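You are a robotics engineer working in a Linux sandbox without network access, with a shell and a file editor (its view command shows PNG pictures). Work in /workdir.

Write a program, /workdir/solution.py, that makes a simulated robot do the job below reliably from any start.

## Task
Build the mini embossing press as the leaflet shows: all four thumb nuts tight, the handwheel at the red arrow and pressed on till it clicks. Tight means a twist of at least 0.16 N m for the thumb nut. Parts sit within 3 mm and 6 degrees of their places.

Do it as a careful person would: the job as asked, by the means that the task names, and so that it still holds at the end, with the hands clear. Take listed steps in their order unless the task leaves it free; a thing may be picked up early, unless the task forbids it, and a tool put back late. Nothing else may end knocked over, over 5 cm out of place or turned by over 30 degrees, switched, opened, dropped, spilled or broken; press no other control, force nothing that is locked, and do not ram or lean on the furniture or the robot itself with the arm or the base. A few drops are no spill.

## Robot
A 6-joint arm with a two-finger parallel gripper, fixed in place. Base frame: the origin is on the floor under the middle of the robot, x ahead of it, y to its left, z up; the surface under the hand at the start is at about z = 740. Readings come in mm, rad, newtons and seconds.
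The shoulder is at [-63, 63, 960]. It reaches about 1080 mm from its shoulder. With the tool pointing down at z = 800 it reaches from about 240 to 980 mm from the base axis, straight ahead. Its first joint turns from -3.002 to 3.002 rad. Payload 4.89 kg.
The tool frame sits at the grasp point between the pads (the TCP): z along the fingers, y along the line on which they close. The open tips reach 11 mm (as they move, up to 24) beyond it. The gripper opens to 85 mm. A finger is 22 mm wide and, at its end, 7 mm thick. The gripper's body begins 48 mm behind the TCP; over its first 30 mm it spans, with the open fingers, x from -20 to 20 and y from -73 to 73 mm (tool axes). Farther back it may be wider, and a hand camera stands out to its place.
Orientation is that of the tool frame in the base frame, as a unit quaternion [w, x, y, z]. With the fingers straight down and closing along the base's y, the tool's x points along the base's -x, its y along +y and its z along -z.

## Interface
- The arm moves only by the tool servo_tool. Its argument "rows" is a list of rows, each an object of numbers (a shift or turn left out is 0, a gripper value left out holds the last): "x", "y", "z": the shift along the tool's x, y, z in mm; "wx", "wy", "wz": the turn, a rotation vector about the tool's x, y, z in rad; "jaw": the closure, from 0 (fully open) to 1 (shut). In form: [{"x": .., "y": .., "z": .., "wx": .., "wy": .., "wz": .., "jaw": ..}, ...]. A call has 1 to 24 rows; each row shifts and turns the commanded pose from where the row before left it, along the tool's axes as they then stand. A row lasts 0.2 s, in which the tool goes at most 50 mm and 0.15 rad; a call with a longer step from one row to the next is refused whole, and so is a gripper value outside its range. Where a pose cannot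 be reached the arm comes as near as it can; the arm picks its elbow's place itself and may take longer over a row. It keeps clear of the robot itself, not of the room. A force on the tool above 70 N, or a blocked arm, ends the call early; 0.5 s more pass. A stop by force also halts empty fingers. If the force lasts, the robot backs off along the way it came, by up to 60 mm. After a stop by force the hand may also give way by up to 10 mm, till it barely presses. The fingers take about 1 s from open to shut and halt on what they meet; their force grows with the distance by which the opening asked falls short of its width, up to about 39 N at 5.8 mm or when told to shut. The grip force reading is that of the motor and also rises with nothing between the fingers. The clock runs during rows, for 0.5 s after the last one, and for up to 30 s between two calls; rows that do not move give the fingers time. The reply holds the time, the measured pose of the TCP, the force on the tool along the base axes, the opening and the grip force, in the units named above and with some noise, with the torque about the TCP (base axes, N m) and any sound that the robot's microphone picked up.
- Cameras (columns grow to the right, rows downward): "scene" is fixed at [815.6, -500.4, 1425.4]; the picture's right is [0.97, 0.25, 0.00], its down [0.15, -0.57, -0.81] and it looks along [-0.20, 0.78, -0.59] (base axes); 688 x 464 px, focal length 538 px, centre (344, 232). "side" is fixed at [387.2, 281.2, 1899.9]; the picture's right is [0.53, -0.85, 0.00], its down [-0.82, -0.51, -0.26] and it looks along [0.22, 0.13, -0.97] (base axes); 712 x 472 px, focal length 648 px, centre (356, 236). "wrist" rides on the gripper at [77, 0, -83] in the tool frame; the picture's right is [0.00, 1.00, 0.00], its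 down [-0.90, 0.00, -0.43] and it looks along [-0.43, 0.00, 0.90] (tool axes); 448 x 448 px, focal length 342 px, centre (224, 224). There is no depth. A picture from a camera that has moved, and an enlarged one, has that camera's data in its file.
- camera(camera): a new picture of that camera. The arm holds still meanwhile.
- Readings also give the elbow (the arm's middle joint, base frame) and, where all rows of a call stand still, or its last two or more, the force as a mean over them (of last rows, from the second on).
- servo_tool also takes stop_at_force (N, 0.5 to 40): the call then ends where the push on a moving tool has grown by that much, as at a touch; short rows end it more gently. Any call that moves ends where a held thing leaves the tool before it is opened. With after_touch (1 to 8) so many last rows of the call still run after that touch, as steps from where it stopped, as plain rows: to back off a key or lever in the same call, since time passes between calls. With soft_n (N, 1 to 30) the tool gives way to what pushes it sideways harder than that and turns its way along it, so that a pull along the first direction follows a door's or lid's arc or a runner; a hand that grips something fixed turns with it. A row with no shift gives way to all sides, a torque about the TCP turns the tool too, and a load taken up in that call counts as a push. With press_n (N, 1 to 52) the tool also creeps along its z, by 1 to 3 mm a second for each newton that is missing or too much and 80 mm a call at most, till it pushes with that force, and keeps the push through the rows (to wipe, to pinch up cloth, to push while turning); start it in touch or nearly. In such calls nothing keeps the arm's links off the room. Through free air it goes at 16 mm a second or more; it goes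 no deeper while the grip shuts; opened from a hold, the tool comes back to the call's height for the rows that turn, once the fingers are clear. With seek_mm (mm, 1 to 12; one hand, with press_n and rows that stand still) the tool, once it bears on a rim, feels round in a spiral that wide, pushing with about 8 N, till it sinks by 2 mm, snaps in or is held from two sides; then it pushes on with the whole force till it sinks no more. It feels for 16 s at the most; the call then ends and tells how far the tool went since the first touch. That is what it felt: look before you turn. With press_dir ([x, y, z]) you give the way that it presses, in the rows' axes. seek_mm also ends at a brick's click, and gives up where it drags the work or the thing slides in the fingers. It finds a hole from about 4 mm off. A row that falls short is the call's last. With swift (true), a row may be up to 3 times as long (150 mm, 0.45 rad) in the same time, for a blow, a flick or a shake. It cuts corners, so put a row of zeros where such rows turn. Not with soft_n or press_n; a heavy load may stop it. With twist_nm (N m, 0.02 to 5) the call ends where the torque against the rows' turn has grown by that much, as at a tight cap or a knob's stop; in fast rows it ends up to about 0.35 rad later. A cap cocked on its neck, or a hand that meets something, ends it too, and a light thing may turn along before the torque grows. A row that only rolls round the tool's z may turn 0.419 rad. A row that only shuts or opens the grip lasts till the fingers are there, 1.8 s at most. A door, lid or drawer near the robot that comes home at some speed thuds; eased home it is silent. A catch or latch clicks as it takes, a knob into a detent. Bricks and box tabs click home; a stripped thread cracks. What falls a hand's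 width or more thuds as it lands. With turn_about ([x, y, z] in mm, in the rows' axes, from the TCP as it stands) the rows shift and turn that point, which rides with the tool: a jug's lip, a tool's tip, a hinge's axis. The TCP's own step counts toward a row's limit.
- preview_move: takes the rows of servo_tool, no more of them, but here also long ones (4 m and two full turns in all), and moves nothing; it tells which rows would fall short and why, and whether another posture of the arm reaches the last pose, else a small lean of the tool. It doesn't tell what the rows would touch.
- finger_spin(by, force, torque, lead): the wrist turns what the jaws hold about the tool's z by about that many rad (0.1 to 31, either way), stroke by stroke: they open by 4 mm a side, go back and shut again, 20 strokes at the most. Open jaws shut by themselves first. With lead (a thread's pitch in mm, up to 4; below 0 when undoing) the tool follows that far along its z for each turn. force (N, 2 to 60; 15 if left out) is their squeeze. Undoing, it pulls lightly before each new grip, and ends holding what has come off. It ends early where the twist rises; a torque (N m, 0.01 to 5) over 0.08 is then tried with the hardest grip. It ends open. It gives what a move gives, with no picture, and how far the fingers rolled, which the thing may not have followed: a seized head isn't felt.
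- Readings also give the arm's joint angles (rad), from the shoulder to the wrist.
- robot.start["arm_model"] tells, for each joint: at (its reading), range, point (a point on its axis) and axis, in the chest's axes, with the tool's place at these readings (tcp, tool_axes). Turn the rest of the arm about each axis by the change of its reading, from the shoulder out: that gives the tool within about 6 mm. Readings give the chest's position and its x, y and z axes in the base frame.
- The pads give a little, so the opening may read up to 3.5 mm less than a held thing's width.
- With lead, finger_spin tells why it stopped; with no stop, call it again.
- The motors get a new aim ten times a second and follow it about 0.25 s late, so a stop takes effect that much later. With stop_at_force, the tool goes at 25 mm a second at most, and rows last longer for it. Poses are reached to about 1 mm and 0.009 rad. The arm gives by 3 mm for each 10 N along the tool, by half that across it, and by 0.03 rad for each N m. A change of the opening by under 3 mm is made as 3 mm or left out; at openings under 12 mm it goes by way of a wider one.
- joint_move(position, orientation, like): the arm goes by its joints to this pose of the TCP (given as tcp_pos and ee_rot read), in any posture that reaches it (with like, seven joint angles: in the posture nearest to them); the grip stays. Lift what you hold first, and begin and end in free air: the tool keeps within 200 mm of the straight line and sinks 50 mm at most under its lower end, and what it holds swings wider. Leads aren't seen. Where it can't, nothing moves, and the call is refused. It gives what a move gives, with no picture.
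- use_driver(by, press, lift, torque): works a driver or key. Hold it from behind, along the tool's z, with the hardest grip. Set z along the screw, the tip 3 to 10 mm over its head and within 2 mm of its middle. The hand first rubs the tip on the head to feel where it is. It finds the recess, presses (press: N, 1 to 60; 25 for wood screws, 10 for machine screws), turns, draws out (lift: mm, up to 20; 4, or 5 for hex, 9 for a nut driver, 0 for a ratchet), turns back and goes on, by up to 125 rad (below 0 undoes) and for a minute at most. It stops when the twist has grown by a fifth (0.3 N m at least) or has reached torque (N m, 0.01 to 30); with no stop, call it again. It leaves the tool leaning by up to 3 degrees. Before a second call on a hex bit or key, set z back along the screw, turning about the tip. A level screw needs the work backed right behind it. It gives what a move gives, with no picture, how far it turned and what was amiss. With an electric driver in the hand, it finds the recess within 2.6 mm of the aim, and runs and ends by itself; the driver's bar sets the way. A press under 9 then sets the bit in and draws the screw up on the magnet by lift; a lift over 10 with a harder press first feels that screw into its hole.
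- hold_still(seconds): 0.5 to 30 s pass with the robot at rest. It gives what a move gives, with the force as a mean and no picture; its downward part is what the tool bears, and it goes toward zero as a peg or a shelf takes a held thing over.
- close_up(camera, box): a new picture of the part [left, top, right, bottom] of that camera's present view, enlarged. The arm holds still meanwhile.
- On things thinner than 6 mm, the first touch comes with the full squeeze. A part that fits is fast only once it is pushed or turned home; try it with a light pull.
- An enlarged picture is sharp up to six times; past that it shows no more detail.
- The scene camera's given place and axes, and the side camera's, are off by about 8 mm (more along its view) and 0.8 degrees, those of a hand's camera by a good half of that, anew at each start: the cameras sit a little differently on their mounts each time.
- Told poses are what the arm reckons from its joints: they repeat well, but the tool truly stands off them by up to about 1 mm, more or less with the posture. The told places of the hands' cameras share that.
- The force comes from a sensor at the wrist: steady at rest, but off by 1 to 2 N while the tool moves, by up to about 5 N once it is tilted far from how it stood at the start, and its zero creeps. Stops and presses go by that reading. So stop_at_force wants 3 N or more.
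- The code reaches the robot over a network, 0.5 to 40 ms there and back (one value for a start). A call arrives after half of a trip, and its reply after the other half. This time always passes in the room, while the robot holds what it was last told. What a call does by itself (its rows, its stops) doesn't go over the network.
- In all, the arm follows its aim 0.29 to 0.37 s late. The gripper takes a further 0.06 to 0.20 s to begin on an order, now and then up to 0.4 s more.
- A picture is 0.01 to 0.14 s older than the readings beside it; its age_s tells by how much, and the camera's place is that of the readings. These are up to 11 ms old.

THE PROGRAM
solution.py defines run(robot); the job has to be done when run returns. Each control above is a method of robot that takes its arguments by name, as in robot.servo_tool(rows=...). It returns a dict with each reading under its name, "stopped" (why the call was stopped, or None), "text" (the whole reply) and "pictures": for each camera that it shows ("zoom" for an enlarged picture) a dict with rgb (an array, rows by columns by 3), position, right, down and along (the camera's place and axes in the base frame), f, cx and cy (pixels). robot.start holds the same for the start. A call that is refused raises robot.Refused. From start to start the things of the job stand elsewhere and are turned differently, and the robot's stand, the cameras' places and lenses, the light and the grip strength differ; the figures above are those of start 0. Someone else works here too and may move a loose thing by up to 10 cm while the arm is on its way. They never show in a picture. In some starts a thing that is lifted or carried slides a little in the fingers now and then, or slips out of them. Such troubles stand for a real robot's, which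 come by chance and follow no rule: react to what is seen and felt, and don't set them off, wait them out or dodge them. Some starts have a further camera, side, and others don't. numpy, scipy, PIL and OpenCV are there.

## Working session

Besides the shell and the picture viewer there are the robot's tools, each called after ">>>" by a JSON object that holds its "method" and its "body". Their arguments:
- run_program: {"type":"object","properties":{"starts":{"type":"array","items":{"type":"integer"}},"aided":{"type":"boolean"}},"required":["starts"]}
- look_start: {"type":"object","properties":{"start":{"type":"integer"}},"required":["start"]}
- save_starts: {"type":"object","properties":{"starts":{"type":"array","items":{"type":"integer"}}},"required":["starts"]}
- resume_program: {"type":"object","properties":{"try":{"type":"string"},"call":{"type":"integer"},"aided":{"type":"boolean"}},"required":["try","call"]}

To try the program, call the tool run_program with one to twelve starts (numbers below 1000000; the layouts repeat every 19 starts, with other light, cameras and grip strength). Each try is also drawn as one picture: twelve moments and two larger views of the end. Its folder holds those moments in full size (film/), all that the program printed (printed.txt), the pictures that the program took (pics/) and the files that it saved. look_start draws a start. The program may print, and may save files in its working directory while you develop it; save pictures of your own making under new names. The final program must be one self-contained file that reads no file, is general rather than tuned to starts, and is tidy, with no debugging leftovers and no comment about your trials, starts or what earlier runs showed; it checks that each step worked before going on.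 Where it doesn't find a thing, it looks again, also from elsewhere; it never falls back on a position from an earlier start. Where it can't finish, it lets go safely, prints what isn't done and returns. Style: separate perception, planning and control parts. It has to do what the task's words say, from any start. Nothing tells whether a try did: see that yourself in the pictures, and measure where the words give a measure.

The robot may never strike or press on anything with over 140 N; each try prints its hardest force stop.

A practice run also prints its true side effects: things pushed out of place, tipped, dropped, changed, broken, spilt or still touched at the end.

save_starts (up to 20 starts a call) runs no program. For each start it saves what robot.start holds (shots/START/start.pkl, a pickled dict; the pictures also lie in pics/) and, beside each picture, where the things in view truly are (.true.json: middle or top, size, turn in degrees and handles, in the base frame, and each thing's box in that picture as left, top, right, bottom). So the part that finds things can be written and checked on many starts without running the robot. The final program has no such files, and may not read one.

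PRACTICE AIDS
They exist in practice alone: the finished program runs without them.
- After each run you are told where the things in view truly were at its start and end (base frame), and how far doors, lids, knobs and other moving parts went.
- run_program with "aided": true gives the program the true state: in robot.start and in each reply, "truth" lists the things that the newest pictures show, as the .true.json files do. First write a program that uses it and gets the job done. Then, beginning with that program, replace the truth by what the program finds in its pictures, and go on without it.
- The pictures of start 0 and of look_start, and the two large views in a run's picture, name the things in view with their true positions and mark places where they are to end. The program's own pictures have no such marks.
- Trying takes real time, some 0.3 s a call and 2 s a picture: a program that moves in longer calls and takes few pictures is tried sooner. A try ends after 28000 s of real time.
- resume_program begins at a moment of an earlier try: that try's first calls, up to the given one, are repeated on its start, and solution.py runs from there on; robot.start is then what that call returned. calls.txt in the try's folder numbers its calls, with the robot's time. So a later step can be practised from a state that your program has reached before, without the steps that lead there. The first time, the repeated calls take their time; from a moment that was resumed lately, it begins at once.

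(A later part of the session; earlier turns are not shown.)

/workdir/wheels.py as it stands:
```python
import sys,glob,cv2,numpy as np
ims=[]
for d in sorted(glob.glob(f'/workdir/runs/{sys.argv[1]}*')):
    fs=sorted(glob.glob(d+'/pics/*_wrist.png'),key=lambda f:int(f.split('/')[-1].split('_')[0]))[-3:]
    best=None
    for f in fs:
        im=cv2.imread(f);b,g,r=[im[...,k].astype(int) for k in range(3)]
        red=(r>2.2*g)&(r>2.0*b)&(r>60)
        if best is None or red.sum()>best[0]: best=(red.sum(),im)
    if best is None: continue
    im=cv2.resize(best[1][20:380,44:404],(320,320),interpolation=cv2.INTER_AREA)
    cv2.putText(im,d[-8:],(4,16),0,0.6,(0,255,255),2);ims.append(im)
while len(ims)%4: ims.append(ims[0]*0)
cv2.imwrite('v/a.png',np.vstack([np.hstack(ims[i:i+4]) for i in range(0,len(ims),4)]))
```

View /workdir/v/a.png

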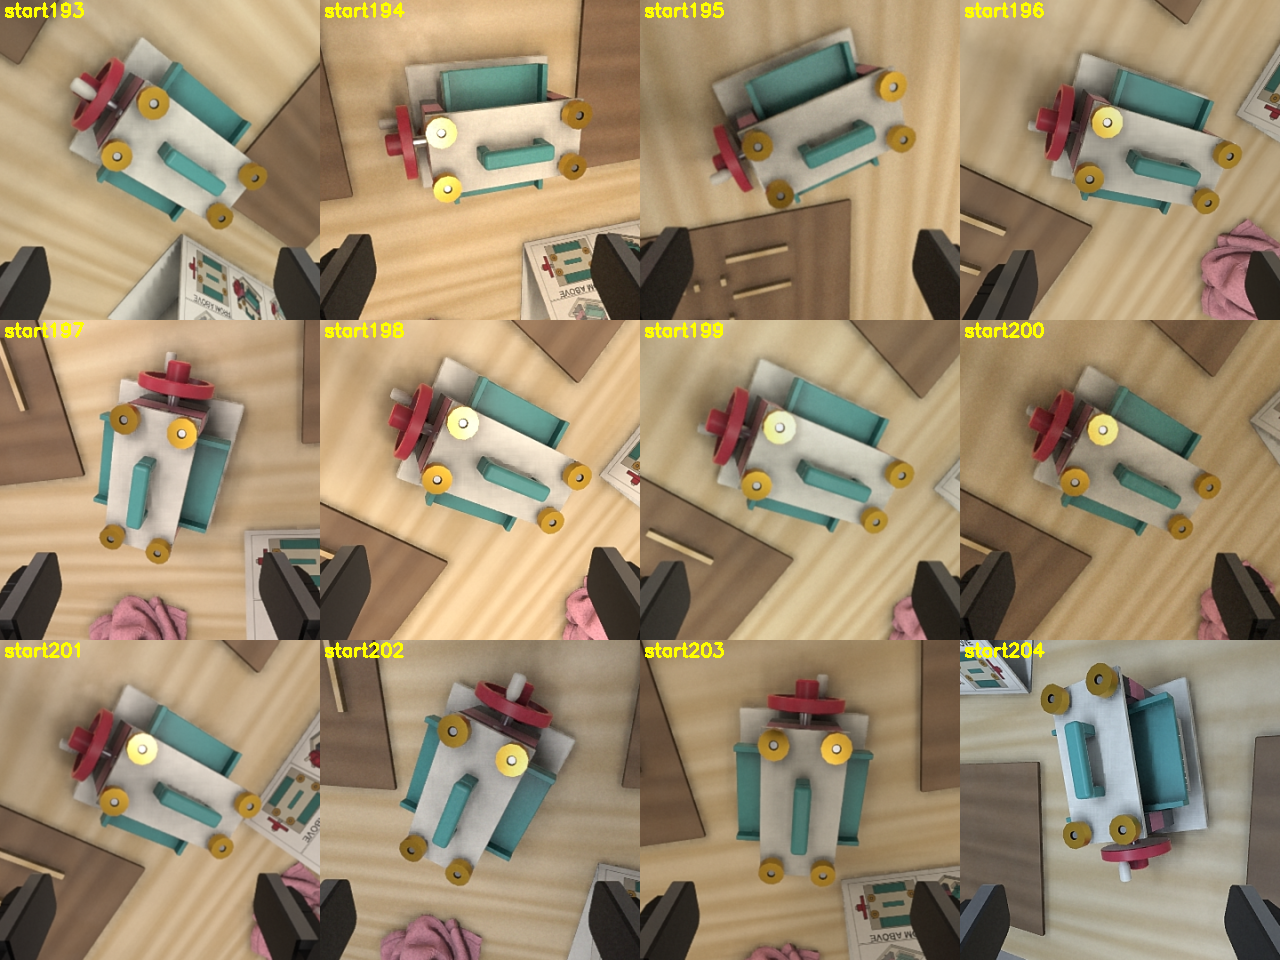

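>>> {"method": "run_program", "body": {"starts": [205,206,207,208,209,210,211,212,213,214,215,216]}}

```text
start 205: the program ran to its end; ended at 1999 s after 770 calls; force stops 0; side effects: none; picture: runs/050_start205/film.png
truly, at the start (base frame, mm): press base middle [688.0, 474.0, 801.0], turned -42.0 degrees; foot bearing middle [401.0, 492.0, 765.0], turned -10.0 degrees; foot bearing middle [569.0, 554.0, 765.0], turned 12.0 degrees; double bearing middle [436.0, 561.0, 765.0], turned 48.0 degrees; double bearing middle [474.0, 629.0, 765.0], turned 154.0 degrees; bearing cap middle [321.0, 457.0, 755.0], turned -167.0 degrees; bearing cap middle [470.0, 750.0, 749.0], turned 45.0 degrees; long drive roller middle [736.0, 65.0, 763.0], turned 49.0 degrees; short idle roller middle [762.0, 118.0, 763.0], turned 49.0 degrees; feed table middle [794.0, 333.0, 779.0], turned -46.0 degrees; feed table middle [980.0, 249.0, 776.0], turned 58.0 degrees; handle plate middle [774.0, 222.0, 776.0], turned -45.0 degrees; thumb nut middle [274.0, 560.0, 755.0], turned 177.0 degrees; thumb nut middle [338.0, 607.0, 755.0], turned -135.0 degrees; thumb nut middle [383.0, 652.0, 755.0], turned -135.0 degrees; thumb nut middle [428.0, 697.0, 755.0], turned -135.0 degrees
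truly, at the end (base frame, mm): press base middle [690.0, 474.0, 801.0], turned -122.0 degrees; foot bearing middle [726.0, 530.0, 773.0], turned -122.0 degrees; foot bearing middle [656.0, 417.0, 773.0], turned 58.0 degrees; double bearing middle [656.0, 417.0, 807.0], turned 58.0 degrees; double bearing middle [726.0, 530.0, 807.0], turned 58.0 degrees; bearing cap middle [655.0, 418.0, 833.0], turned 58.0 degrees; bearing cap middle [725.0, 530.0, 833.0], turned 58.0 degrees; long drive roller middle [684.0, 462.0, 789.0], turned 148.0 degrees; short idle roller middle [691.0, 474.0, 823.0], turned 148.0 degrees; feed table middle [652.0, 497.0, 787.0], turned -122.0 degrees; feed table middle [728.0, 449.0, 787.0], turned 58.0 degrees; handle plate middle [691.0, 474.0, 860.0], turned -122.0 degrees; thumb nut middle [678.0, 403.0, 856.0], turned 32.0 degrees; thumb nut middle [748.0, 515.0, 856.0], turned 40.0 degrees; thumb nut middle [632.0, 432.0, 856.0], turned 29.0 degrees; thumb nut middle [702.0, 544.0, 856.0], turned 68.0 degrees
Setback: the part slipped out of the fingers.
Setback: the part slipped out of the fingers.
Setback: the part slipped out of the fingers.
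Setback: the bearing cap is not where it was.
The press is built.

start 206: the program ran to its end; ended at 1666 s after 590 calls; force stops 0; side effects: none; picture: runs/050_start206/film.png
truly, at the start (base frame, mm): press base middle [671.0, 423.0, 801.0], turned -125.0 degrees; foot bearing middle [433.0, 455.0, 765.0], turned -153.0 degrees; foot bearing middle [525.0, 531.0, 765.0], turned 59.0 degrees; double bearing middle [331.0, 440.0, 765.0], turned 92.0 degrees; double bearing middle [593.0, 614.0, 757.0], turned -24.0 degrees; bearing cap middle [387.0, 360.0, 757.0], turned -1.0 degrees; bearing cap middle [494.0, 638.0, 755.0], turned 175.0 degrees; long drive roller middle [683.0, 48.0, 763.0], turned 44.0 degrees; short idle roller middle [714.0, 99.0, 763.0], turned 44.0 degrees; feed table middle [772.0, 306.0, 779.0], turned -114.0 degrees; feed table middle [949.0, 165.0, 779.0], turned -114.0 degrees; handle plate middle [739.0, 179.0, 776.0], turned -46.0 degrees; thumb nut middle [249.0, 451.0, 752.0], turned 144.0 degrees; thumb nut middle [303.0, 571.0, 755.0], turned -135.0 degrees; thumb nut middle [355.0, 658.0, 755.0], turned 148.0 degrees; thumb nut middle [411.0, 675.0, 755.0], turned 150.0 degrees
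truly, at the end (base frame, mm): press base middle [671.0, 423.0, 801.0], turned -125.0 degrees; foot bearing middle [709.0, 478.0, 773.0], turned -125.0 degrees; foot bearing middle [633.0, 370.0, 773.0], turned 55.0 degrees; double bearing middle [710.0, 478.0, 807.0], turned 55.0 degrees; double bearing middle [633.0, 369.0, 807.0], turned 55.0 degrees; bearing cap middle [634.0, 370.0, 833.0], turned 55.0 degrees; bearing cap middle [709.0, 478.0, 833.0], turned -125.0 degrees; long drive roller middle [664.0, 412.0, 789.0], turned 145.0 degrees; short idle roller middle [672.0, 424.0, 823.0], turned 145.0 degrees; feed table middle [635.0, 450.0, 787.0], turned 55.0 degrees; feed table middle [708.0, 398.0, 787.0], turned -125.0 degrees; handle plate middle [672.0, 424.0, 860.0], turned -125.0 degrees; thumb nut middle [655.0, 354.0, 856.0], turned 155.0 degrees; thumb nut middle [731.0, 462.0, 856.0], turned -125.0 degrees; thumb nut middle [611.0, 385.0, 856.0], turned -147.0 degrees; thumb nut middle [687.0, 493.0, 856.0], turned -161.0 degrees
Setback: the foot bearing is not where it was.
Setback: the part slipped out of the fingers.
The press is built.

start 207: the program ran to its end; ended at 1640 s after 573 calls; force stops 0; side effects: none; picture: runs/050_start207/film.png
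truly, at the start (base frame, mm): press base middle [706.0, 397.0, 801.0], turned -44.0 degrees; foot bearing middle [438.0, 385.0, 765.0], turned -45.0 degrees; foot bearing middle [614.0, 499.0, 763.0], turned -107.0 degrees; double bearing middle [406.0, 479.0, 765.0], turned 170.0 degrees; double bearing middle [576.0, 570.0, 762.0], turned -28.0 degrees; bearing cap middle [382.0, 328.0, 755.0], turned 25.0 degrees; bearing cap middle [517.0, 682.0, 749.0], turned 112.0 degrees; long drive roller middle [738.0, 10.0, 763.0], turned 45.0 degrees; short idle roller middle [768.0, 61.0, 763.0], turned 45.0 degrees; feed table middle [803.0, 271.0, 779.0], turned -53.0 degrees; feed table middle [991.0, 185.0, 775.0], turned -1.0 degrees; handle plate middle [792.0, 142.0, 776.0], turned -45.0 degrees; thumb nut middle [296.0, 477.0, 755.0], turned 158.0 degrees; thumb nut middle [313.0, 548.0, 755.0], turned -23.0 degrees; thumb nut middle [402.0, 577.0, 755.0], turned -156.0 degrees; thumb nut middle [428.0, 627.0, 755.0], turned -135.0 degrees
truly, at the end (base frame, mm): press base middle [706.0, 398.0, 801.0], turned -144.0 degrees; foot bearing middle [760.0, 437.0, 773.0], turned 36.0 degrees; foot bearing middle [653.0, 359.0, 773.0], turned -144.0 degrees; double bearing middle [653.0, 359.0, 807.0], turned 36.0 degrees; double bearing middle [760.0, 437.0, 807.0], turned -144.0 degrees; bearing cap middle [652.0, 359.0, 833.0], turned 36.0 degrees; bearing cap middle [759.0, 437.0, 833.0], turned 36.0 degrees; long drive roller middle [695.0, 390.0, 789.0], turned -54.0 degrees; short idle roller middle [706.0, 398.0, 823.0], turned 126.0 degrees; feed table middle [680.0, 434.0, 787.0], turned -144.0 degrees; feed table middle [733.0, 361.0, 787.0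], turned 37.0 degrees; handle plate middle [706.0, 398.0, 860.0], turned -144.0 degrees; thumb nut middle [743.0, 459.0, 856.0], turned -80.0 degrees; thumb nut middle [669.0, 337.0, 856.0], turned 7.0 degrees; thumb nut middle [775.0, 415.0, 856.0], turned -140.0 degrees; thumb nut middle [637.0, 380.0, 856.0], turned -82.0 degrees
The press is built.

start 208: the program ran to its end; ended at 1698 s after 654 calls; force stops 0; side effects: none; picture: runs/050_start208/film.png
truly, at the start (base frame, mm): press base middle [711.0, 494.0, 801.0], turned -154.0 degrees; foot bearing middle [295.0, 545.0, 765.0], turned -58.0 degrees; foot bearing middle [517.0, 591.0, 765.0], turned 53.0 degrees; double bearing middle [328.0, 502.0, 765.0], turned 119.0 degrees; double bearing middle [553.0, 659.0, 749.0], turned -135.0 degrees; bearing cap middle [358.0, 613.0, 757.0], turned -129.0 degrees; bearing cap middle [486.0, 737.0, 754.0], turned 155.0 degrees; long drive roller middle [703.0, 116.0, 763.0], turned 45.0 degrees; short idle roller middle [733.0, 167.0, 763.0], turned 45.0 degrees; feed table middle [820.0, 340.0, 779.0], turned -45.0 degrees; feed table middle [1068.0, 331.0, 771.0], turned 120.0 degrees; handle plate middle [757.0, 248.0, 776.0], turned -45.0 degrees; thumb nut middle [208.0, 567.0, 749.0], turned -34.0 degrees; thumb nut middle [256.0, 586.0, 755.0], turned -66.0 degrees; thumb nut middle [348.0, 687.0, 755.0], turned -135.0 degrees; thumb nut middle [393.0, 733.0, 755.0], turned -135.0 degrees
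truly, at the end (base frame, mm): press base middle [700.0, 494.0, 801.0], turned -154.0 degrees; foot bearing middle [760.0, 523.0, 773.0], turned 26.0 degrees; foot bearing middle [641.0, 465.0, 773.0], turned -154.0 degrees; double bearing middle [642.0, 465.0, 807.0], turned -154.0 degrees; double bearing middle [760.0, 523.0, 807.0], turned 26.0 degrees; bearing cap middle [760.0, 523.0, 833.0], turned -154.0 degrees; bearing cap middle [641.0, 465.0, 833.0], turned 26.0 degrees; long drive roller middle [688.0, 488.0, 789.0], turned 116.0 degrees; short idle roller middle [701.0, 494.0, 823.0], turned -64.0 degrees; feed table middle [681.0, 534.0, 787.0], turned -154.0 degrees; feed table middle [720.0, 453.0, 787.0], turned 26.0 degrees; handle plate middle [700.0, 493.0, 860.0], turned -154.0 degrees; thumb nut middle [653.0, 441.0, 856.0], turned 30.0 degrees; thumb nut middle [771.0, 499.0, 856.0], turned -58.0 degrees; thumb nut middle [747.0, 547.0, 856.0], turned -70.0 degrees; thumb nut middle [629.0, 489.0, 856.0], turned -61.0 degrees
Setback: the part slipped out of the fingers.
The press is built.

start 209: the program ran to its end; ended at 1668 s after 598 calls; force stops 0; side effects: none; picture: runs/050_start209/film.png
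truly, at the start (base frame, mm): press base middle [682.0, 397.0, 801.0], turned 69.0 degrees; foot bearing middle [486.0, 443.0, 765.0], turned -64.0 degrees; foot bearing middle [570.0, 516.0, 765.0], turned -45.0 degrees; double bearing middle [325.0, 420.0, 749.0], turned -135.0 degrees; double bearing middle [528.0, 559.0, 765.0], turned -45.0 degrees; bearing cap middle [463.0, 535.0, 757.0], turned -135.0 degrees; bearing cap middle [598.0, 632.0, 753.0], turned -65.0 degrees; long drive roller middle [753.0, 36.0, 763.0], turned 49.0 degrees; short idle roller middle [779.0, 89.0, 763.0], turned 49.0 degrees; feed table middle [833.0, 290.0, 779.0], turned -170.0 degrees; feed table middle [1047.0, 320.0, 771.0], turned -102.0 degrees; handle plate middle [798.0, 170.0, 776.0], turned -41.0 degrees; thumb nut middle [353.0, 528.0, 755.0], turned -153.0 degrees; thumb nut middle [373.0, 571.0, 755.0], turned -135.0 degrees; thumb nut middle [419.0, 617.0, 755.0], turned -135.0 degrees; thumb nut middle [482.0, 673.0, 755.0], turned 48.0 degrees
truly, at the end (base frame, mm): press base middle [683.0, 398.0, 801.0], turned -141.0 degrees; foot bearing middle [735.0, 439.0, 773.0], turned -141.0 degrees; foot bearing middle [632.0, 355.0, 773.0], turned -141.0 degrees; double bearing middle [735.0, 439.0, 807.0], turned -141.0 degrees; double bearing middle [632.0, 355.0, 807.0], turned -141.0 degrees; bearing cap middle [735.0, 439.0, 833.0], turned -141.0 degrees; bearing cap middle [632.0, 356.0, 833.0], turned -140.0 degrees; long drive roller middle [673.0, 389.0, 789.0], turned 129.0 degrees; short idle roller middle [684.0, 398.0, 823.0], turned 129.0 degrees; feed table middle [655.0, 432.0, 787.0], turned -141.0 degrees; feed table middle [712.0,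 363.0, 787.0], turned -141.0 degrees; handle plate middle [683.0, 398.0, 860.0], turned -141.0 degrees; thumb nut middle [751.0, 418.0, 856.0], turned -71.0 degrees; thumb nut middle [649.0, 335.0, 856.0], turned -40.0 degrees; thumb nut middle [717.0, 460.0, 856.0], turned -42.0 degrees; thumb nut middle [615.0, 377.0, 856.0], turned 139.0 degrees
The press is built.

start 210: the program ran to its end; ended at 1604 s after 574 calls; force stops 0; side effects: none; picture: runs/050_start210/film.png
truly, at the start (base frame, mm): press base middle [670.0, 483.0, 801.0], turned -74.0 degrees; foot bearing middle [403.0, 530.0, 765.0], turned 130.0 degrees; foot bearing middle [535.0, 622.0, 765.0], turned -45.0 degrees; double bearing middle [353.0, 579.0, 765.0], turned 50.0 degrees; double bearing middle [611.0, 701.0, 761.0], turned 165.0 degrees; bearing cap middle [259.0, 586.0, 754.0], turned -113.0 degrees; bearing cap middle [475.0, 700.0, 757.0], turned -65.0 degrees; long drive roller middle [738.0, 151.0, 763.0], turned 45.0 degrees; short idle roller middle [768.0, 202.0, 763.0], turned 45.0 degrees; feed table middle [871.0, 358.0, 779.0], turned 102.0 degrees; feed table middle [1010.0, 289.0, 778.0], turned 16.0 degrees; handle plate middle [792.0, 283.0, 776.0], turned -45.0 degrees; thumb nut middle [286.0, 664.0, 755.0], turned 15.0 degrees; thumb nut middle [349.0, 672.0, 755.0], turned 40.0 degrees; thumb nut middle [421.0, 728.0, 755.0], turned 76.0 degrees; thumb nut middle [555.0, 743.0, 747.0], turned -172.0 degrees
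truly, at the end (base frame, mm): press base middle [670.0, 483.0, 801.0], turned -114.0 degrees; foot bearing middle [698.0, 543.0, 773.0], turned 66.0 degrees; foot bearing middle [643.0, 422.0, 773.0], turned -114.0 degrees; double bearing middle [698.0, 544.0, 807.0], turned 66.0 degrees; double bearing middle [643.0, 422.0, 807.0], turned -114.0 degrees; bearing cap middle [643.0, 422.0, 833.0], turned -114.0 degrees; bearing cap middle [697.0, 544.0, 833.0], turned -114.0 degrees; long drive roller middle [665.0, 470.0, 789.0], turned 156.0 degrees; short idle roller middle [671.0, 484.0, 823.0], turned 156.0 degrees; feed table middle [629.0, 502.0, 787.0], turned 66.0 degrees; feed table middle [711.0, 465.0, 787.0], turned 66.0 degrees; handle plate middle [671.0, 483.0, 860.0], turned -114.0 degrees; thumb nut middle [668.0, 412.0, 856.0], turned 125.0 degrees; thumb nut middle [672.0, 554.0, 856.0], turned 99.0 degrees; thumb nut middle [722.0, 532.0, 856.0], turned -91.0 degrees; thumb nut middle [619.0, 434.0, 856.0], turned -1.0 degrees
Setback: the part slipped out of the fingers.
The press is built.

start 211: the program ran to its end; ended at 1792 s after 662 calls; force stops 0; side effects: none; picture: runs/050_start211/film.png
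truly, at the start (base frame, mm): press base middle [758.0, 346.0, 801.0], turned -119.0 degrees; foot bearing middle [492.0, 334.0, 765.0], turned 164.0 degrees; foot bearing middle [616.0, 469.0, 765.0], turned 60.0 degrees; double bearing middle [367.0, 356.0, 765.0], turned 96.0 degrees; double bearing middle [528.0, 488.0, 765.0], turned -45.0 degrees; bearing cap middle [451.0, 468.0, 757.0], turned -52.0 degrees; bearing cap middle [441.0, 576.0, 757.0], turned -136.0 degrees; long drive roller middle [774.0, -25.0, 763.0], turned 45.0 degrees; short idle roller middle [803.0, 26.0, 763.0], turned 45.0 degrees; feed table middle [891.0, 198.0, 779.0], turned -45.0 degrees; feed table middle [1026.0, 112.0, 779.0], turned -172.0 degrees; handle plate middle [827.0, 106.0, 776.0], turned -45.0 degrees; thumb nut middle [328.0, 455.0, 755.0], turned -135.0 degrees; thumb nut middle [356.0, 523.0, 755.0], turned -17.0 degrees; thumb nut middle [404.0, 548.0, 755.0], turned 103.0 degrees; thumb nut middle [557.0, 660.0, 747.0], turned 80.0 degrees
truly, at the end (base frame, mm): press base middle [758.0, 345.0, 801.0], turned -129.0 degrees; foot bearing middle [800.0, 397.0, 773.0], turned 51.0 degrees; foot bearing middle [717.0, 295.0, 773.0], turned 51.0 degrees; double bearing middle [800.0, 397.0, 807.0], turned 51.0 degrees; double bearing middle [716.0, 294.0, 807.0], turned 51.0 degrees; bearing cap middle [800.0, 397.0, 833.0], turned -129.0 degrees; bearing cap middle [716.0, 294.0, 833.0], turned -128.0 degrees; long drive roller middle [750.0, 335.0, 789.0], turned 141.0 degrees; short idle roller middle [759.0, 346.0, 823.0], turned 141.0 degrees; feed table middle [723.0, 373.0, 787.0], turned -129.0 degrees; feed table middle [793.0, 317.0, 787.0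], turned -129.0 degrees; handle plate middle [758.0, 346.0, 860.0], turned -129.0 degrees; thumb nut middle [738.0, 277.0, 856.0], turned -91.0 degrees; thumb nut middle [778.0, 414.0, 856.0], turned 19.0 degrees; thumb nut middle [820.0, 380.0, 856.0], turned 118.0 degrees; thumb nut middle [695.0, 311.0, 856.0], turned 75.0 degrees
Setback: the part slipped out of the fingers.
Setback: the part slipped out of the fingers.
The press is built.

start 212: the program ran to its end; ended at 1639 s after 612 calls; force stops 0; side effects: none; picture: runs/050_start212/film.png
truly, at the start (base frame, mm): press base middle [571.0, 442.0, 801.0], turned 27.0 degrees; foot bearing middle [397.0, 486.0, 765.0], turned 147.0 degrees; foot bearing middle [505.0, 594.0, 757.0], turned -130.0 degrees; double bearing middle [242.0, 370.0, 749.0], turned -118.0 degrees; double bearing middle [412.0, 670.0, 762.0], turned 125.0 degrees; bearing cap middle [323.0, 484.0, 757.0], turned -31.0 degrees; bearing cap middle [322.0, 636.0, 757.0], turned -151.0 degrees; long drive roller middle [620.0, 41.0, 763.0], turned 45.0 degrees; short idle roller middle [650.0, 92.0, 763.0], turned 45.0 degrees; feed table middle [736.0, 265.0, 779.0], turned -45.0 degrees; feed table middle [1001.0, 309.0, 771.0], turned -119.0 degrees; handle plate middle [673.0, 173.0, 776.0], turned -45.0 degrees; thumb nut middle [158.0, 494.0, 755.0], turned 34.0 degrees; thumb nut middle [246.0, 560.0, 755.0], turned -159.0 degrees; thumb nut middle [277.0, 617.0, 755.0], turned -135.0 degrees; thumb nut middle [347.0, 695.0, 755.0], turned 82.0 degrees
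truly, at the end (base frame, mm): press base middle [571.0, 441.0, 801.0], turned -43.0 degrees; foot bearing middle [620.0, 397.0, 773.0], turned 137.0 degrees; foot bearing middle [521.0, 486.0, 773.0], turned -43.0 degrees; double bearing middle [522.0, 487.0, 807.0], turned 137.0 degrees; double bearing middle [620.0, 397.0, 807.0], turned 137.0 degrees; bearing cap middle [619.0, 397.0, 833.0], turned 137.0 degrees; bearing cap middle [522.0, 487.0, 833.0], turned 137.0 degrees; long drive roller middle [580.0, 432.0, 789.0], turned -133.0 degrees; short idle roller middle [571.0, 441.0, 823.0], turned 47.0 degrees; feed table middle [540.0, 409.0, 787.0], turned 137.0 degrees; feed table middle [601.0, 474.0, 787.0], turned 137.0 degrees; handle plate middle [571.0, 441.0, 860.0], turned 138.0 degrees; thumb nut middle [601.0, 377.0, 856.0], turned 107.0 degrees; thumb nut middle [540.0, 506.0, 856.0], turned -93.0 degrees; thumb nut middle [637.0, 416.0, 856.0], turned -35.0 degrees; thumb nut middle [504.0, 466.0, 856.0], turned 100.0 degrees
The press is built.

start 213: the program ran to its end; ended at 1800 s after 672 calls; force stops 0; side effects: none; picture: runs/050_start213/film.png
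truly, at the start (base frame, mm): press base middle [499.0, 425.0, 801.0], turned -44.0 degrees; foot bearing middle [261.0, 436.0, 765.0], turned -107.0 degrees; foot bearing middle [414.0, 589.0, 765.0], turned 14.0 degrees; double bearing middle [246.0, 556.0, 765.0], turned -93.0 degrees; double bearing middle [469.0, 673.0, 757.0], turned 138.0 degrees; bearing cap middle [159.0, 483.0, 756.0], turned 115.0 degrees; bearing cap middle [303.0, 646.0, 757.0], turned -43.0 degrees; long drive roller middle [572.0, 71.0, 763.0], turned 44.0 degrees; short idle roller middle [602.0, 121.0, 763.0], turned 44.0 degrees; feed table middle [665.0, 328.0, 779.0], turned 101.0 degrees; feed table middle [965.0, 316.0, 771.0], turned 83.0 degrees; handle plate middle [628.0, 201.0, 776.0], turned -46.0 degrees; thumb nut middle [127.0, 528.0, 755.0], turned 161.0 degrees; thumb nut middle [192.0, 613.0, 755.0], turned -133.0 degrees; thumb nut middle [236.0, 660.0, 755.0], turned -133.0 degrees; thumb nut middle [300.0, 724.0, 755.0], turned -159.0 degrees
truly, at the end (base frame, mm): press base middle [486.0, 436.0, 801.0], turned -44.0 degrees; foot bearing middle [534.0, 390.0, 773.0], turned -44.0 degrees; foot bearing middle [438.0, 483.0, 773.0], turned 136.0 degrees; double bearing middle [438.0, 483.0, 807.0], turned -44.0 degrees; double bearing middle [533.0, 391.0, 807.0], turned 136.0 degrees; bearing cap middle [438.0, 483.0, 833.0], turned -44.0 degrees; bearing cap middle [533.0, 391.0, 833.0], turned 136.0 degrees; long drive roller middle [495.0, 427.0, 789.0], turned -134.0 degrees; short idle roller middle [486.0, 436.0, 823.0], turned -134.0 degrees; feed table middle [517.0, 468.0, 787.0], turned -44.0 degrees; feed table middle [454.0, 404.0, 787.0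], turned 136.0 degrees; handle plate middle [485.0, 437.0, 860.0], turned 136.0 degrees; thumb nut middle [515.0, 371.0, 856.0], turned 16.0 degrees; thumb nut middle [457.0, 502.0, 856.0], turned 177.0 degrees; thumb nut middle [552.0, 410.0, 856.0], turned -35.0 degrees; thumb nut middle [420.0, 463.0, 856.0], turned 9.0 degrees
Setback: the part slipped out of the fingers.
Setback: the part slipped out of the fingers.
The press is built.

start 214: the program ran to its end; ended at 1841 s after 669 calls; force stops 0; side effects: none; picture: runs/050_start214/film.png
truly, at the start (base frame, mm): press base middle [561.0, 458.0, 801.0], turned 12.0 degrees; foot bearing middle [395.0, 599.0, 765.0], turned -140.0 degrees; foot bearing middle [477.0, 626.0, 765.0], turned -63.0 degrees; double bearing middle [264.0, 503.0, 765.0], turned -67.0 degrees; double bearing middle [417.0, 732.0, 749.0], turned -123.0 degrees; bearing cap middle [167.0, 525.0, 749.0], turned -144.0 degrees; bearing cap middle [344.0, 672.0, 757.0], turned -45.0 degrees; long drive roller middle [617.0, 110.0, 763.0], turned 46.0 degrees; short idle roller middle [645.0, 162.0, 763.0], turned 46.0 degrees; feed table middle [749.0, 322.0, 779.0], turned 48.0 degrees; feed table middle [911.0, 332.0, 771.0], turned -141.0 degrees; handle plate middle [667.0, 243.0, 776.0], turned -44.0 degrees; thumb nut middle [187.0, 597.0, 755.0], turned -135.0 degrees; thumb nut middle [202.0, 648.0, 755.0], turned 165.0 degrees; thumb nut middle [277.0, 687.0, 755.0], turned -135.0 degrees; thumb nut middle [327.0, 764.0, 755.0], turned 19.0 degrees
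truly, at the end (base frame, mm): press base middle [562.0, 458.0, 801.0], turned -118.0 degrees; foot bearing middle [593.0, 517.0, 773.0], turned -118.0 degrees; foot bearing middle [532.0, 400.0, 773.0], turned 62.0 degrees; double bearing middle [531.0, 399.0, 807.0], turned -118.0 degrees; double bearing middle [593.0, 517.0, 807.0], turned 62.0 degrees; bearing cap middle [532.0, 400.0, 833.0], turned -119.0 degrees; bearing cap middle [592.0, 517.0, 833.0], turned -117.0 degrees; long drive roller middle [556.0, 446.0, 789.0], turned 152.0 degrees; short idle roller middle [562.0, 458.0, 823.0], turned 152.0 degrees; feed table middle [522.0, 479.0, 787.0], turned 63.0 degrees; feed table middle [602.0, 437.0, 787.0], turned 62.0 degrees; handle plate middle [562.0, 458.0, 860.0], turned -117.0 degrees; thumb nut middle [616.0, 504.0, 856.0], turned -50.0 degrees; thumb nut middle [555.0, 387.0, 856.0], turned -174.0 degrees; thumb nut middle [569.0, 529.0, 856.0], turned -79.0 degrees; thumb nut middle [507.0, 412.0, 856.0], turned -6.0 degrees
Setback: the part slipped out of the fingers.
Setback: the part slipped out of the fingers.
The press is built.

start 215: the program ran to its end; ended at 1710 s after 614 calls; force stops 0; side effects: none; picture: runs/050_start215/film.png
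truly, at the start (base frame, mm): press base middle [714.0, 414.0, 801.0], turned -52.0 degrees; foot bearing middle [475.0, 399.0, 765.0], turned -94.0 degrees; foot bearing middle [568.0, 503.0, 765.0], turned 21.0 degrees; double bearing middle [416.0, 483.0, 765.0], turned 21.0 degrees; double bearing middle [522.0, 629.0, 762.0], turned -40.0 degrees; bearing cap middle [381.0, 313.0, 749.0], turned -63.0 degrees; bearing cap middle [497.0, 697.0, 749.0], turned 150.0 degrees; long drive roller middle [716.0, 39.0, 763.0], turned 41.0 degrees; short idle roller middle [749.0, 88.0, 763.0], turned 41.0 degrees; feed table middle [849.0, 253.0, 779.0], turned -49.0 degrees; feed table middle [1051.0, 193.0, 771.0], turned -157.0 degrees; handle plate middle [779.0, 166.0, 776.0], turned -49.0 degrees; thumb nut middle [288.0, 469.0, 755.0], turned -23.0 degrees; thumb nut middle [338.0, 536.0, 755.0], turned -135.0 degrees; thumb nut middle [383.0, 581.0, 755.0], turned -135.0 degrees; thumb nut middle [429.0, 626.0, 755.0], turned -135.0 degrees
truly, at the end (base frame, mm): press base middle [715.0, 414.0, 801.0], turned -122.0 degrees; foot bearing middle [751.0, 470.0, 773.0], turned -122.0 degrees; foot bearing middle [680.0, 358.0, 773.0], turned 58.0 degrees; double bearing middle [751.0, 471.0, 807.0], turned 58.0 degrees; double bearing middle [680.0, 359.0, 807.0], turned -122.0 degrees; bearing cap middle [750.0, 470.0, 833.0], turned 57.0 degrees; bearing cap middle [680.0, 358.0, 833.0], turned 57.0 degrees; long drive roller middle [708.0, 403.0, 789.0], turned 148.0 degrees; short idle roller middle [715.0, 414.0, 823.0], turned -32.0 degrees; feed table middle [754.0, 390.0, 787.0], turned -122.0 degrees; feed table middle [678.0, 438.0, 787.0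], turned -122.0 degrees; handle plate middle [715.0, 414.0, 860.0], turned -122.0 degrees; thumb nut middle [728.0, 484.0, 856.0], turned 60.0 degrees; thumb nut middle [703.0, 344.0, 856.0], turned 69.0 degrees; thumb nut middle [773.0, 456.0, 856.0], turned -121.0 degrees; thumb nut middle [657.0, 373.0, 856.0], turned -98.0 degrees
Setback: the part slipped out of the fingers.
The press is built.

start 216: the program ran to its end; ended at 1723 s after 599 calls; force stops 0; side effects: none; picture: runs/050_start216/film.png
truly, at the start (base frame, mm): press base middle [759.0, 468.0, 801.0], turned 46.0 degrees; foot bearing middle [462.0, 436.0, 765.0], turned 31.0 degrees; foot bearing middle [623.0, 632.0, 757.0], turned -154.0 degrees; double bearing middle [466.0, 527.0, 765.0], turned 54.0 degrees; double bearing middle [518.0, 602.0, 765.0], turned 135.0 degrees; bearing cap middle [370.0, 403.0, 755.0], turned -36.0 degrees; bearing cap middle [571.0, 567.0, 757.0], turned -22.0 degrees; long drive roller middle [744.0, 82.0, 763.0], turned 47.0 degrees; short idle roller middle [771.0, 134.0, 763.0], turned 47.0 degrees; feed table middle [853.0, 310.0, 779.0], turned -43.0 degrees; feed table middle [995.0, 271.0, 775.0], turned 87.0 degrees; handle plate middle [792.0, 216.0, 776.0], turned -43.0 degrees; thumb nut middle [293.0, 561.0, 755.0], turned -135.0 degrees; thumb nut middle [338.0, 607.0, 755.0], turned -135.0 degrees; thumb nut middle [383.0, 652.0, 755.0], turned -135.0 degrees; thumb nut middle [495.0, 748.0, 747.0], turned 108.0 degrees
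truly, at the end (base frame, mm): press base middle [733.0, 456.0, 801.0], turned -145.0 degrees; foot bearing middle [787.0, 495.0, 773.0], turned 35.0 degrees; foot bearing middle [678.0, 418.0, 773.0], turned -144.0 degrees; double bearing middle [787.0, 494.0, 807.0], turned 35.0 degrees; double bearing middle [679.0, 418.0, 807.0], turned 35.0 degrees; bearing cap middle [787.0, 493.0, 833.0], turned -145.0 degrees; bearing cap middle [679.0, 417.0, 833.0], turned -145.0 degrees; long drive roller middle [722.0, 448.0, 789.0], turned 125.0 degrees; short idle roller middle [734.0, 456.0, 823.0], turned 125.0 degrees; feed table middle [759.0, 419.0, 787.0], turned -145.0 degrees; feed table middle [707.0, 492.0, 787.0], turned 35.0 degrees; handle plate middle [733.0, 455.0, 860.0], turned -145.0 degrees; thumb nut middle [771.0, 516.0, 856.0], turned 105.0 degrees; thumb nut middle [663.0, 439.0, 856.0], turned 7.0 degrees; thumb nut middle [802.0, 472.0, 856.0], turned 36.0 degrees; thumb nut middle [694.0, 395.0, 856.0], turned 156.0 degrees
Setback: the thumb nut is not where it was.
The press is built.
```

```bash
cd /workdir; cmp solution.py old/solution_049.py && echo same; python -m py_compile solution.py && echo compiled; python wheels.py 050; ls -la v/a.png
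```

```text
same
compiled
-rw-r--r-- 1 agent agent 1737761 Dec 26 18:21 v/a.png
```

View /workdir/v/a.png

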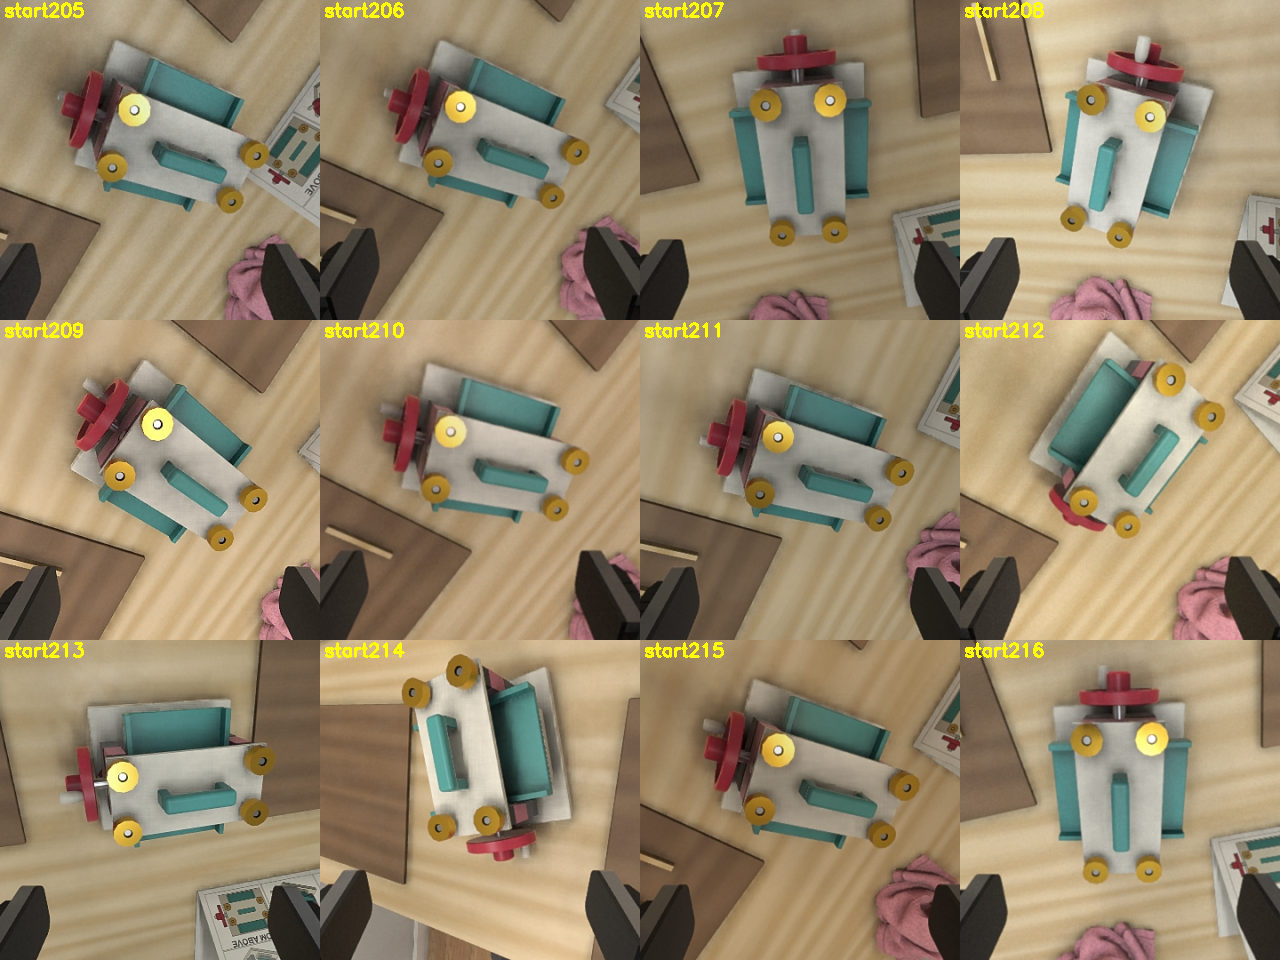

